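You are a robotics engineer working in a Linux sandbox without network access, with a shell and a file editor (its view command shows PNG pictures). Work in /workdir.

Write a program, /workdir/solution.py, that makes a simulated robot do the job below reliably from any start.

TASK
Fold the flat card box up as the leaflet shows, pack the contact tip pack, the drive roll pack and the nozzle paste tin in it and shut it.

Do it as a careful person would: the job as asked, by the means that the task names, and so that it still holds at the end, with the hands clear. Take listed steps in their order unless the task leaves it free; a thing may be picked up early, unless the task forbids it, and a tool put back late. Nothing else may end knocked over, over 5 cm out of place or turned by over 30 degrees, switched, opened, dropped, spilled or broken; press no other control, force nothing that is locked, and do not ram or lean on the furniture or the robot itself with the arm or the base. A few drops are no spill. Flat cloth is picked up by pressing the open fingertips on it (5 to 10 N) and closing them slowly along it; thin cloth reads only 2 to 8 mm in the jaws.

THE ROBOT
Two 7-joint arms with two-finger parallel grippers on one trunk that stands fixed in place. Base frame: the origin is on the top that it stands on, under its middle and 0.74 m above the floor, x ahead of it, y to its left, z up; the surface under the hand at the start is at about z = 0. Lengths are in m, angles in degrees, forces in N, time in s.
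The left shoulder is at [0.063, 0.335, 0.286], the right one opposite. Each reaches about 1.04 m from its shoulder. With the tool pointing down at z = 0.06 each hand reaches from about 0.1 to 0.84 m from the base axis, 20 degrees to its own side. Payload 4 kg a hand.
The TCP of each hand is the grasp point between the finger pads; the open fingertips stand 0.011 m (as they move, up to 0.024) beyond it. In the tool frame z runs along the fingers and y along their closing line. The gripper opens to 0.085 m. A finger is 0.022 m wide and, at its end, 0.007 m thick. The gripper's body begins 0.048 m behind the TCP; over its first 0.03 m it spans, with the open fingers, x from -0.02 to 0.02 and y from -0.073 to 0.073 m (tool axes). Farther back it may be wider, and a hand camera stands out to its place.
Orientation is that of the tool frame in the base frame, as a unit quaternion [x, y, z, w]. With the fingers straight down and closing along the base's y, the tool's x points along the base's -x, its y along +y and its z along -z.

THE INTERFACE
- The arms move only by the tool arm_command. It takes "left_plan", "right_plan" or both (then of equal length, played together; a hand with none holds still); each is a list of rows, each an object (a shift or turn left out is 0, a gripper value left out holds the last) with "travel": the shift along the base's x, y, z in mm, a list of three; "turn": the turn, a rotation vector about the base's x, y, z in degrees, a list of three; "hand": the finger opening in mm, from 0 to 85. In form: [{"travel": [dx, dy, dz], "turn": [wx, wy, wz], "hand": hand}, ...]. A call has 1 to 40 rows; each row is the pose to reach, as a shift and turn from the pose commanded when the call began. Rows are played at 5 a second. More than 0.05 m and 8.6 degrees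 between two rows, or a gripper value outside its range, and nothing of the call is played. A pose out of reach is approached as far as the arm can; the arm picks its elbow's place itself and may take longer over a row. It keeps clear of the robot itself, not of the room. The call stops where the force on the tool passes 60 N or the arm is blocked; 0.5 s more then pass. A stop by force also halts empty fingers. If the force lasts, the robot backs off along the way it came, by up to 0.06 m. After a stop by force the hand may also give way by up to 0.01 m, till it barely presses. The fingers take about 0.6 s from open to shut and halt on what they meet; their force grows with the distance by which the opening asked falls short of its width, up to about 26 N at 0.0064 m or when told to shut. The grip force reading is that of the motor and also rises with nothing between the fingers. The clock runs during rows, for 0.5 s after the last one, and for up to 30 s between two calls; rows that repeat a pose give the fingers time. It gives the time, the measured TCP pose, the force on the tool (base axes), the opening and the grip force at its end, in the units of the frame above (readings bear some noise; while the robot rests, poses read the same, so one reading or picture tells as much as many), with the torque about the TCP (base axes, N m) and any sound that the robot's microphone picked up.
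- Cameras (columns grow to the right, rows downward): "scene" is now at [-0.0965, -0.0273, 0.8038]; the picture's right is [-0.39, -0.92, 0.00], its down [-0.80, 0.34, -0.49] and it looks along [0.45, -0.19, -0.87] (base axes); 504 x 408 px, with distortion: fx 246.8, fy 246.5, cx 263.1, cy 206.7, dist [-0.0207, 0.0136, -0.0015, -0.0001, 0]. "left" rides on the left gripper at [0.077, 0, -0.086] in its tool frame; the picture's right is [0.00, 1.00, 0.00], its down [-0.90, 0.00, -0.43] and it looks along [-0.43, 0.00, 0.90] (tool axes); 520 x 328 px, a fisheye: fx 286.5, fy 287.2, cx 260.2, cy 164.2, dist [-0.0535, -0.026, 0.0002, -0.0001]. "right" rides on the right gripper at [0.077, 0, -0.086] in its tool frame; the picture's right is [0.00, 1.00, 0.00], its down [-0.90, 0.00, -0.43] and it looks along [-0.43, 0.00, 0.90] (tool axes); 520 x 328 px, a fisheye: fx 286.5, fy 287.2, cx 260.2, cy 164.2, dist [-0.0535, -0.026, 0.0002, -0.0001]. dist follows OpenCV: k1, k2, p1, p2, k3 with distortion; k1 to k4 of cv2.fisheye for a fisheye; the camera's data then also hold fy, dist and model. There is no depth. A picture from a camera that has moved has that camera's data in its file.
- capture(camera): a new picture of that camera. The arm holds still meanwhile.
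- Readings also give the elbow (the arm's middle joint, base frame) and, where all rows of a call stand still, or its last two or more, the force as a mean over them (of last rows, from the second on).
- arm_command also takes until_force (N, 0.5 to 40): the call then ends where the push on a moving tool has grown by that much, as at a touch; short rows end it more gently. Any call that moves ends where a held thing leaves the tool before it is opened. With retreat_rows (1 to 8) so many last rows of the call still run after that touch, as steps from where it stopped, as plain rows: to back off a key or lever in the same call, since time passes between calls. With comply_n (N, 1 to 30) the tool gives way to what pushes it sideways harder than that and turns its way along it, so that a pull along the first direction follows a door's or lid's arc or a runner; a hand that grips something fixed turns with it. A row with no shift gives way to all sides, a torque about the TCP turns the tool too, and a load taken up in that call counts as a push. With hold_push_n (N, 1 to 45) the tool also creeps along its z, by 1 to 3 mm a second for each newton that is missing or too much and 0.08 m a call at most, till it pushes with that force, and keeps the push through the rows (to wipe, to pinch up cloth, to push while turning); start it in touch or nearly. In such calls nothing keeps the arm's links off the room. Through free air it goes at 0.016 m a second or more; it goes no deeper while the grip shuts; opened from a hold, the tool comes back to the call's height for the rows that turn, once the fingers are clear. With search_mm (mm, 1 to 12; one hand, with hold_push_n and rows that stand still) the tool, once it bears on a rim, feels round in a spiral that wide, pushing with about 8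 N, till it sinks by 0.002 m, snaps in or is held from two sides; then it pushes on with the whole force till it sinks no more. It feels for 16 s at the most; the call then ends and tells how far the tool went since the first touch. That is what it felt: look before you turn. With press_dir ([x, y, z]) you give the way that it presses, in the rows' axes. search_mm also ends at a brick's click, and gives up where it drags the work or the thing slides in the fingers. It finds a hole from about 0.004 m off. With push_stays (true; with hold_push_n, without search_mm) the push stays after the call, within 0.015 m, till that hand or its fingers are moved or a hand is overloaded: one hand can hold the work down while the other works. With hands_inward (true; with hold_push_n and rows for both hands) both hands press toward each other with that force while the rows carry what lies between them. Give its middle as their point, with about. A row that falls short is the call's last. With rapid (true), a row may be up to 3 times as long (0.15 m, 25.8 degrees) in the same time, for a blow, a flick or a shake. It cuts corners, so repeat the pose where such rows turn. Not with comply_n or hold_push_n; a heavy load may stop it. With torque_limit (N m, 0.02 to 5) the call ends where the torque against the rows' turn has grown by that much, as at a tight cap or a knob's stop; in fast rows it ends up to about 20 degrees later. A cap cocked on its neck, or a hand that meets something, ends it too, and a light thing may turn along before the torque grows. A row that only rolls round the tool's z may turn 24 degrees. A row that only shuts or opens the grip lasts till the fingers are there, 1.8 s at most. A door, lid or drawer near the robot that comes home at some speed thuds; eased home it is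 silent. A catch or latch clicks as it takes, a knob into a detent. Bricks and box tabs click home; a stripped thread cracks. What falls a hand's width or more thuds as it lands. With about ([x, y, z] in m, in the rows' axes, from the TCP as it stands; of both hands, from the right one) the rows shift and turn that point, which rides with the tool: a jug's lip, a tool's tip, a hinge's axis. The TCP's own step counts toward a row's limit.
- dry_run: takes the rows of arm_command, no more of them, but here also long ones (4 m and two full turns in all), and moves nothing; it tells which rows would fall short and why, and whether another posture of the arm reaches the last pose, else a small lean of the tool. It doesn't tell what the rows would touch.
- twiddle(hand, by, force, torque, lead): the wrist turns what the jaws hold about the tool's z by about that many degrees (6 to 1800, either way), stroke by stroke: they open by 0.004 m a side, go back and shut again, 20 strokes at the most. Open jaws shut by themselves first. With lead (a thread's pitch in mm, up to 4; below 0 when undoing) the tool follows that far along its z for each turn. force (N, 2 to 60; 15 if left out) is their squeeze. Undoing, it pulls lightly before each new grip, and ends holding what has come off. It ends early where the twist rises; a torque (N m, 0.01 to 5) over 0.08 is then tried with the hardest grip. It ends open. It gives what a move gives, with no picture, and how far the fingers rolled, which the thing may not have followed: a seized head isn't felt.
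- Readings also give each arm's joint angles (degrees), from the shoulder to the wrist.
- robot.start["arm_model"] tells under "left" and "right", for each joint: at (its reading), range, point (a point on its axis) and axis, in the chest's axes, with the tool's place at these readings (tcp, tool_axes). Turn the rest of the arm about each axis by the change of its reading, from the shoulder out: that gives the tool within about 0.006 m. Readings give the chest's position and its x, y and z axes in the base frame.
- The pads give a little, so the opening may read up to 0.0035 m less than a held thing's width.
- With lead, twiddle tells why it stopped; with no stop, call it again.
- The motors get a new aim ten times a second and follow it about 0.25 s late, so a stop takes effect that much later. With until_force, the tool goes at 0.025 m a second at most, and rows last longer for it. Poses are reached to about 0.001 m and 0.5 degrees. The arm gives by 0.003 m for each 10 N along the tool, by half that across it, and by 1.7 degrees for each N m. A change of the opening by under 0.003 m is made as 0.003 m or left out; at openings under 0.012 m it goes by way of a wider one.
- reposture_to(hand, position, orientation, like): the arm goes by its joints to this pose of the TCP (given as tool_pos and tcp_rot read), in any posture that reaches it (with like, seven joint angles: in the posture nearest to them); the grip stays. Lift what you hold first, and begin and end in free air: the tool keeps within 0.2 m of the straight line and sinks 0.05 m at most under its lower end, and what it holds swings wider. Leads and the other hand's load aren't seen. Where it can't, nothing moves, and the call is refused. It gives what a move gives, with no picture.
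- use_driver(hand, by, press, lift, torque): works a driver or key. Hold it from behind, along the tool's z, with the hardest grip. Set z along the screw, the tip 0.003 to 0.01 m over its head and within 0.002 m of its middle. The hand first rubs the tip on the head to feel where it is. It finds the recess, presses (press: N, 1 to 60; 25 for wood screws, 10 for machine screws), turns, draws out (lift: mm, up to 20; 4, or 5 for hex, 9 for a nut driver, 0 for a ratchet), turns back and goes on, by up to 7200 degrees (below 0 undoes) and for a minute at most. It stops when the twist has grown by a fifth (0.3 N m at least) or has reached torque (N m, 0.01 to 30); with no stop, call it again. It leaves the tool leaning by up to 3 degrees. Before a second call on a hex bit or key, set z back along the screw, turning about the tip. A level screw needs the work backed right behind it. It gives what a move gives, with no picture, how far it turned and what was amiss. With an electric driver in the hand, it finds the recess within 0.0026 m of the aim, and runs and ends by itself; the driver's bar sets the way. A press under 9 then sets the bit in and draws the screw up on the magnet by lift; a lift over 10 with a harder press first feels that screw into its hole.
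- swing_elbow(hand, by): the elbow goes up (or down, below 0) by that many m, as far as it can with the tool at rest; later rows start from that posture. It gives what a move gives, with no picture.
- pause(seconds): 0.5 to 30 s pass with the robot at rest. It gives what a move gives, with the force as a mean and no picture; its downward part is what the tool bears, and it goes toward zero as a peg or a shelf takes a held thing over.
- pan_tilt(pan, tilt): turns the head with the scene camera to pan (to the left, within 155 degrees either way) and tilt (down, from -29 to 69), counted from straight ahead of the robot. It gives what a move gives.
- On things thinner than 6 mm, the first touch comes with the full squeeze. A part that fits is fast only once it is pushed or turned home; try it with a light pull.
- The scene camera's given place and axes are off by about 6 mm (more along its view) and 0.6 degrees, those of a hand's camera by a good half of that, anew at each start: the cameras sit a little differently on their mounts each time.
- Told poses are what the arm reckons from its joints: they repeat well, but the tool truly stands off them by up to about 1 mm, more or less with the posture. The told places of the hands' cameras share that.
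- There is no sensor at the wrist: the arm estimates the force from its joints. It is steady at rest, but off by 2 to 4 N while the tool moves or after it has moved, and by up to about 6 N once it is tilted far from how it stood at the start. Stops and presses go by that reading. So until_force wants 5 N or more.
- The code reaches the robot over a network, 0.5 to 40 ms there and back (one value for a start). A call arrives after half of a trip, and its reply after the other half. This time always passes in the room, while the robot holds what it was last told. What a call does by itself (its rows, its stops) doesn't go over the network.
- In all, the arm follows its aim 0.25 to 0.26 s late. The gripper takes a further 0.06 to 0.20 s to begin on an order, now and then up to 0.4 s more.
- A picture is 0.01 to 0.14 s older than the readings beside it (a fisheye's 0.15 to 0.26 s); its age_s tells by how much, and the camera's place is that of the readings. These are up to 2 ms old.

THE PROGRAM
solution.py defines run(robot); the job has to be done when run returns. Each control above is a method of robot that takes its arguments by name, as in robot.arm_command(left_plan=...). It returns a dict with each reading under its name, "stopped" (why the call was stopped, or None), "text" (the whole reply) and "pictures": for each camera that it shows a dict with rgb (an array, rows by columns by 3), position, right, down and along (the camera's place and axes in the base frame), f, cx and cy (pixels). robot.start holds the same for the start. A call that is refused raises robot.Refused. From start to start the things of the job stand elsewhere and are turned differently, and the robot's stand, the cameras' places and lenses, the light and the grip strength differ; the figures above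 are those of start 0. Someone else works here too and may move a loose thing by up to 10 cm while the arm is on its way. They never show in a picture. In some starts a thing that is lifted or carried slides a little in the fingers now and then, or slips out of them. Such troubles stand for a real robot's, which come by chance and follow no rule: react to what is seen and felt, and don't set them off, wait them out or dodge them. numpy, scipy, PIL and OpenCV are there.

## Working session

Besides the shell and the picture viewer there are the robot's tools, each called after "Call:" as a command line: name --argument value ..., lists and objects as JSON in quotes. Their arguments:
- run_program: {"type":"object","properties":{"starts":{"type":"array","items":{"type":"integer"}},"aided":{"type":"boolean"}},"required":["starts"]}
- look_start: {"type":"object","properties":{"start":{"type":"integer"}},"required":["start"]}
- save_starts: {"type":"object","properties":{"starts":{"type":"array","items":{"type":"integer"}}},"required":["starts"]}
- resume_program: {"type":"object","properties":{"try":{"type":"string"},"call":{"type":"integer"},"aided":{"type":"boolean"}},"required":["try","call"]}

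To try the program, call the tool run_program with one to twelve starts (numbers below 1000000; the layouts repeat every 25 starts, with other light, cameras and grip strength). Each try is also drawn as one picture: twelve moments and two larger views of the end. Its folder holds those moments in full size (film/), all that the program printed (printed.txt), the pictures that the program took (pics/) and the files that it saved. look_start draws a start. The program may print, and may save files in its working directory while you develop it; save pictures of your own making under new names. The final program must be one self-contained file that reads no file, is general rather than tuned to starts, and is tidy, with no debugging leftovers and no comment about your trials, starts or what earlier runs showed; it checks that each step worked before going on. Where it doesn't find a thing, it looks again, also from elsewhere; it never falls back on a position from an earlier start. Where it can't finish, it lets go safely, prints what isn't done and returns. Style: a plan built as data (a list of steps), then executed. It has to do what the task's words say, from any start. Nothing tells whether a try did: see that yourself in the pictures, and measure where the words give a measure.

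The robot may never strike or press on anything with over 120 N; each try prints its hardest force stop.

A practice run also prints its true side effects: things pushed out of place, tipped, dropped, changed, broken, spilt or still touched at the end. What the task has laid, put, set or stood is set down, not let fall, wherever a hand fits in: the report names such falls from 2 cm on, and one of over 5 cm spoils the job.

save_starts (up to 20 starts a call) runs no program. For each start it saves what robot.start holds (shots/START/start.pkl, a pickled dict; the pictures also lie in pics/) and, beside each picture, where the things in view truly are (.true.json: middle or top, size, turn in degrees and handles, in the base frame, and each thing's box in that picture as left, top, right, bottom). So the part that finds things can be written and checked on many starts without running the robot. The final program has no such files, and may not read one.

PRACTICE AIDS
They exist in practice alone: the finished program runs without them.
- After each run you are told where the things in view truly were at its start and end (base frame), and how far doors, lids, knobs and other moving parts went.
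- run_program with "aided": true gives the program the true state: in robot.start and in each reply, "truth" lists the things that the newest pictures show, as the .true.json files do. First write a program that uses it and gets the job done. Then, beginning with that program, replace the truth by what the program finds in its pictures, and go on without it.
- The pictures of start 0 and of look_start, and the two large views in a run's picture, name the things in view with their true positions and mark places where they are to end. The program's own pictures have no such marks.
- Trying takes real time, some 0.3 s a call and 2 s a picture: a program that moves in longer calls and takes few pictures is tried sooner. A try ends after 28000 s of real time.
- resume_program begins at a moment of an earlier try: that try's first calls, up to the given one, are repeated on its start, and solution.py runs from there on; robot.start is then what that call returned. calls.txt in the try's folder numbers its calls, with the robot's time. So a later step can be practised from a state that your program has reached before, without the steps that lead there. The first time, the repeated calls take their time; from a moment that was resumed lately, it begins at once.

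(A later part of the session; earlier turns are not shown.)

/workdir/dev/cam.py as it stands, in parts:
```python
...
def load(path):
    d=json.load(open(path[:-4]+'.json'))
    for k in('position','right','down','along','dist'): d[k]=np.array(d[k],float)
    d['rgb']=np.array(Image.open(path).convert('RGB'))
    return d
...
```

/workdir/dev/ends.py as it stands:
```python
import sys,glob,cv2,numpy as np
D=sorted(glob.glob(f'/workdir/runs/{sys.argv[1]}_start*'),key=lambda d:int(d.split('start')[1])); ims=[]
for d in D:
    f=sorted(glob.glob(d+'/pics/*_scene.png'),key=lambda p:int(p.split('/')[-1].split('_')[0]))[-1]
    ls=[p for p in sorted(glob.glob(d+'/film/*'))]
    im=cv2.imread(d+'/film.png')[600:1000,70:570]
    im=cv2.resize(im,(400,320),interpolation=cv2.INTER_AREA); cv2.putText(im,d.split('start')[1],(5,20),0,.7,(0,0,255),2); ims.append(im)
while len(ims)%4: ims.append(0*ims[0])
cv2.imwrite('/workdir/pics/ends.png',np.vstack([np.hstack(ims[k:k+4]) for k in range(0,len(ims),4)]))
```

```bash
cd /workdir && export OMP_NUM_THREADS=1 OPENBLAS_NUM_THREADS=1 && python3 dev/ends.py 101 && head -30 runs/101_start61006/calls.txt && ls runs/101_start61006/pics | grep scene.png | tr '\n' ' ' && cat runs/101_start61006/pics/000_scene.json
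```

```text
1 2.3 s pan_tilt
2 3.3 s pause
3 3.3 s capture
4 5.2 s pan_tilt
5 6.2 s pause
6 6.2 s capture
7 8.1 s pan_tilt
8 9.2 s pause
9 9.2 s capture
10 11.0 s pan_tilt
11 12.1 s pause
12 12.1 s capture
13 14.0 s pan_tilt
14 15.0 s pause
15 15.0 s capture
16 23.7 s reposture_to
17 24.4 s arm_command
18 27.6 s pan_tilt
19 28.6 s pause
20 28.6 s capture
21 28.7 s capture
22 32.3 s reposture_to
23 35.5 s reposture_to
24 40.5 s reposture_to
25 45.4 s reposture_to
26 46.2 s arm_command
27 47.2 s pause
28 47.2 s capture
29 47.2 s capture
30 51.0 s reposture_to
000_scene.png 003_scene.png 006_scene.png 009_scene.png 012_scene.png 015_scene.png 022_scene.png 032_scene.png 041_scene.png 049_scene.png 057_scene.png 078_scene.png 092_scene.png 099_scene.png 108_scene.png 112_scene.png 121_scene.png 128_scene.png 147_scene.png 162_scene.png 174_scene.png 188_scene.png 202_scene.png 216_scene.png 229_scene.png 244_scene.png 250_scene.png 259_scene.png 266_scene.png 274_scene.png 279_scene.png 288_scene.png 293_scene.png 301_scene.png 312_scene.png 320_scene.png 323_scene.png 326_scene.png 329_scene.png 332_scene.png 337_scene.png 351_scene.png 359_scene.png 371_scene.png 380_scene.png 391_scene.png 404_scene.png 414_scene.png 433_scene.png 454_scene.png 466_scene.png 484_scene.png 495_scene.png 502_scene.png 510_scene.png 518_scene.png 530_scene.png 538_scene.png 549_scene.png 557_scene.png 575_scene.png 587_scene.png 596_scene.png 614_scene.png 626_scene.png 633_scene.png 639_scene.png 652_scene.png 660_scene.png 664_scene.png 673_scene.png 681_scene.png 690_scene.png 701_scene.png 709_scene.png 713_scene.png 720_scene.png 730_scene.png 738_scene.png 742_scene.png 750_scene.png 767_scene.png {"position": [-0.0919, -0.0521, 0.8252], "right": [-0.6075, -0.7943, 0.0], "down": [-0.5583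, 0.427, -0.7113], "along": [0.565, -0.4321, -0.7029], "f": 261.6, "cx": 263.1, "cy": 206.7, "fy": 261.2, "dist": [-0.0207, 0.0136, -0.0015, -0.0001, 0], "model": "radial", "age_s": 0.114}# Notes (keep up to date)
```

View /workdir/pics/ends.png

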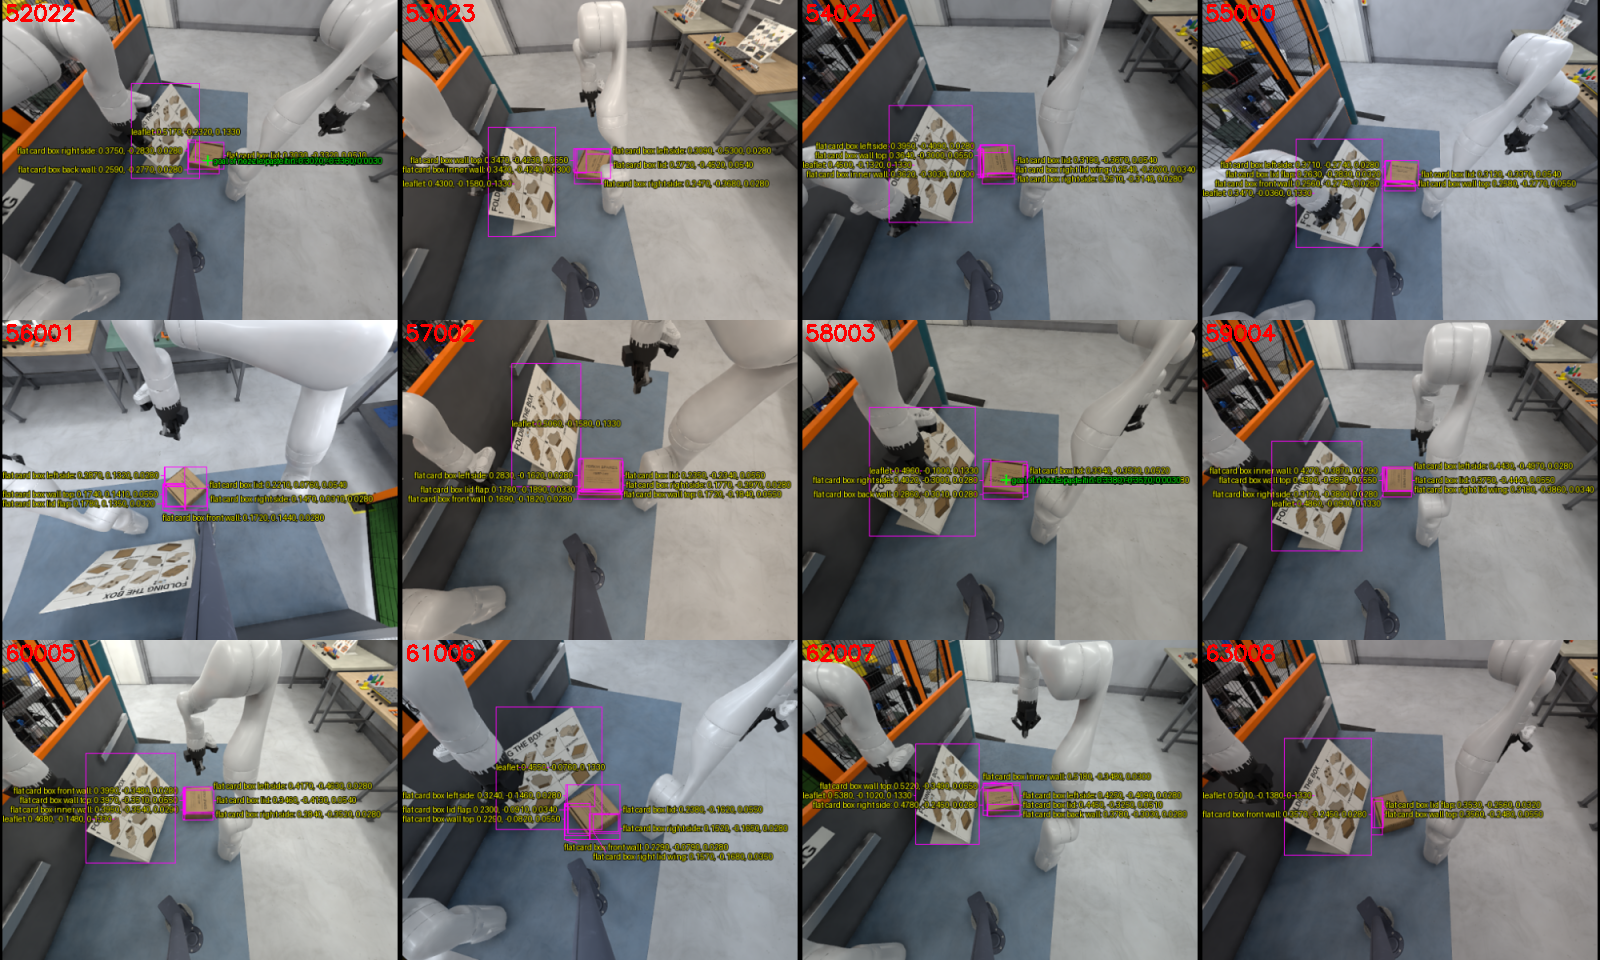

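View /workdir/runs/101_start61006/film.png

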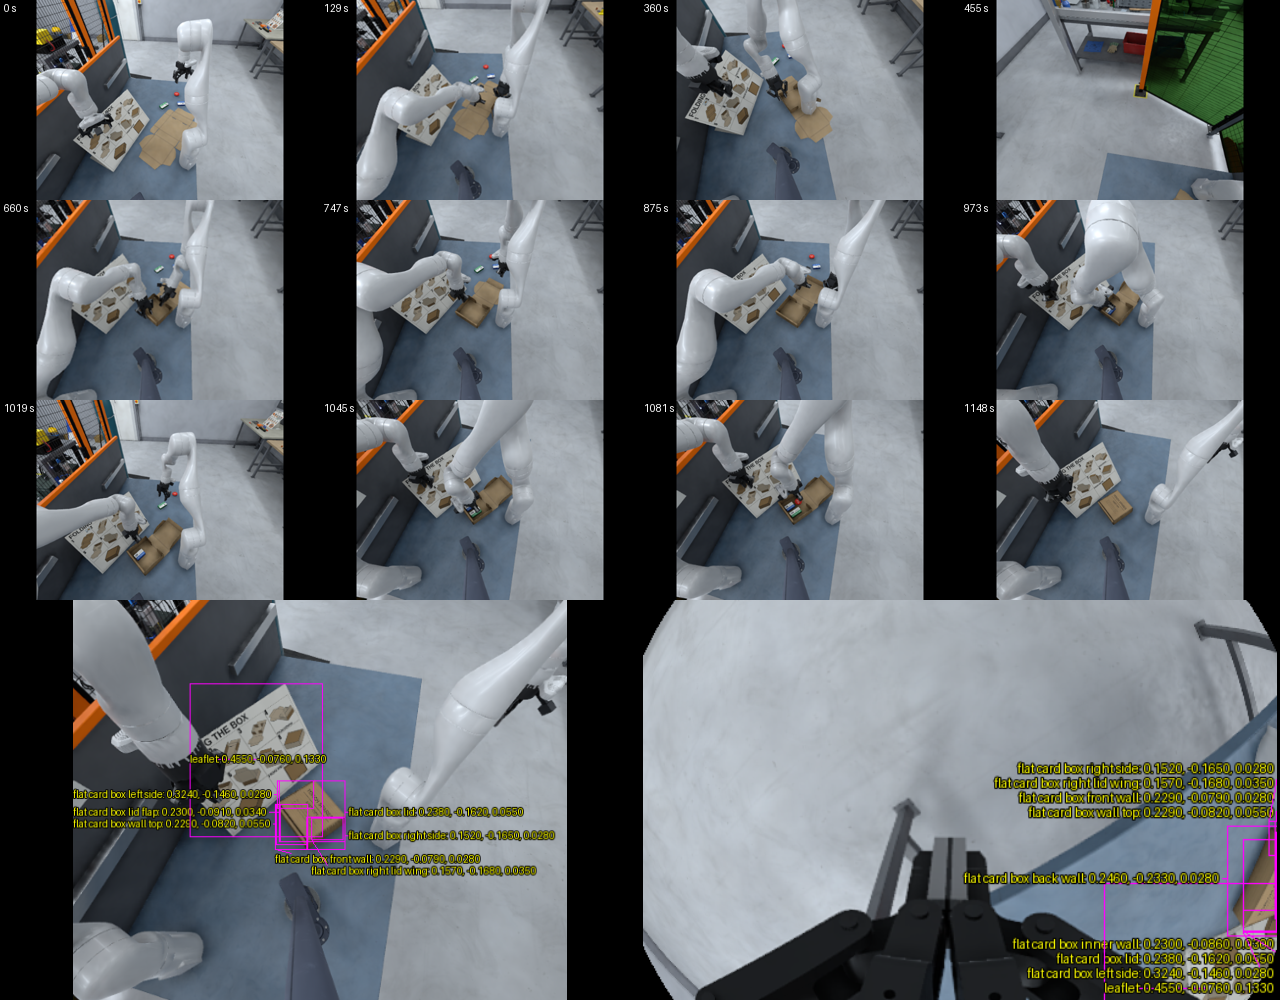

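```bash
cd /workdir && wc -l src/* && grep -n -i "leaflet" solution.py | head -80
```

```text
   139 src/a_geometry.py
   103 src/b_arm.py
   146 src/c_world.py
   332 src/d_plan.py
   171 src/e_rig.py
   226 src/f1_view.py
   211 src/f2_outline.py
   193 src/f3_eyes.py
   362 src/g_ops.py
   193 src/h_cell.py
   373 src/i_steps.py
  2449 total
322:LEAFLET_FACE = np.array([(-210, -96.5, 0), (210, -96.5, 0), (210, 56, 265), (-210, 56, 265)], float)
323:LEAFLET_PLANES = np.array([(1, 0, 0, 210), (-1, 0, 0, 210), (0, 0, 1, 266), (0, -1, 0, 96.5), (0, 1, 0, 96.5),
338:    leaflet: np.ndarray = None
354:        """From the points to the trunk, the back wall, the leaflet and the items. Flat card slides under the trunk."""
360:        local = unapply(self.leaflet, points)
361:        gaps.append(np.max([local @ plane[:3] - plane[3] for plane in LEAFLET_PLANES], 0))
929:    def leaflet_pixels(self):
930:        corners = np.vstack([LEAFLET_FACE, LEAFLET_FACE[:2] * vec(1, -1, 1)]) * 1.03
931:        return self.covered([apply(self.scene.leaflet, np.vstack([np.linspace(a, b, 12) for a, b in product(corners, corners)]))])
934:        """Where the robot or the leaflet hides the bench."""
935:        return self.hidden | self.leaflet_pixels()
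939:        """Like kind, but without the card that the leaflet's drawings show."""
940:        return np.where(self.leaflet_pixels() & self.card, 0, self.kind)
1045:def leaflet_points(xs, shares):
1046:    """Points of the leaflet's face, by how far up it they are."""
1047:    return np.vstack([patch(xs, LEAFLET_FACE[0, 1:2] + share * (LEAFLET_FACE[2, 1] - LEAFLET_FACE[0, 1]), share * LEAFLET_FACE[2, 2])
1051:def find_leaflet(views, origin, reach, swing):
1058:    inside = np.vstack([leaflet_points(across, (0.02, 0.25, 0.5, 0.75, 0.98)), patch(across[[0, -1]], vec(0, 85))])
1059:    outside = np.vstack([leaflet_points((-217, 217), np.linspace(0, 1, 7)), patch(across, vec(-104))])
1371:        """Finds the bench, the leaflet, the box and those items that the head can see."""
1376:            scene.leaflet = find_leaflet(self.panorama, scene.bench, scene.bench_half - 90, 40)
1383:        self.scene.leaflet = find_leaflet(self.panorama, self.scene.leaflet, (24, 24), 5)
2356:    """The stages in the leaflet's order. The steps of one stage may be done in any order."""
```

```bash
cd /workdir && cat > dev/leaf.py <<'E'
import sys,glob,json,cv2,numpy as np
run=sys.argv[1]; cx,cy,yaw=map(float,sys.argv[2:5])
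a=np.radians(yaw); R=np.array([[np.cos(a),-np.sin(a),0],[np.sin(a),np.cos(a),0],[0,0,1]])
u,v=np.meshgrid(np.linspace(-290,290,145),np.linspace(1.2,-0.25,100))
L=np.stack([u,-96.5+v*152.5,v*265],-1).reshape(-1,3)
P=(L@R.T+[cx,cy,0])/1000
tiles=[]
for f in sorted(glob.glob(f'runs/{run}/pics/*_scene.png')):
    j=json.load(open(f[:-4]+'.json')); im=cv2.imread(f)
    Rc=np.array([j['right'],j['down'],j['along']]); c=(P-j['position'])@Rc.T
    if (c[:,2]<=0.05).any(): continue
    K=np.array([[j['f'],0,j['cx']],[0,j['fy'],j['cy']],[0,0,1]])
    p=cv2.projectPoints(c,np.zeros(3),np.zeros(3),K,np.array(j['dist']))[0].reshape(100,145,2).astype(np.float32)
    t=cv2.remap(im,p[...,0],p[...,1],cv2.INTER_LINEAR)
    cv2.rectangle(t,(20,14),(124,82),(0,0,255),1)
    cv2.putText(t,f.split('/')[-1][:3],(0,12),0,.45,(0,255,255),1); tiles.append(t)
while len(tiles)%10: tiles.append(0*tiles[0])
cv2.imwrite('pics/leaf.png',np.vstack([np.hstack(tiles[k:k+10]) for k in range(0,len(tiles),10)]))
E
python3 dev/leaf.py 101_start61006 455 -91 -63
```

```text
(no output)
```

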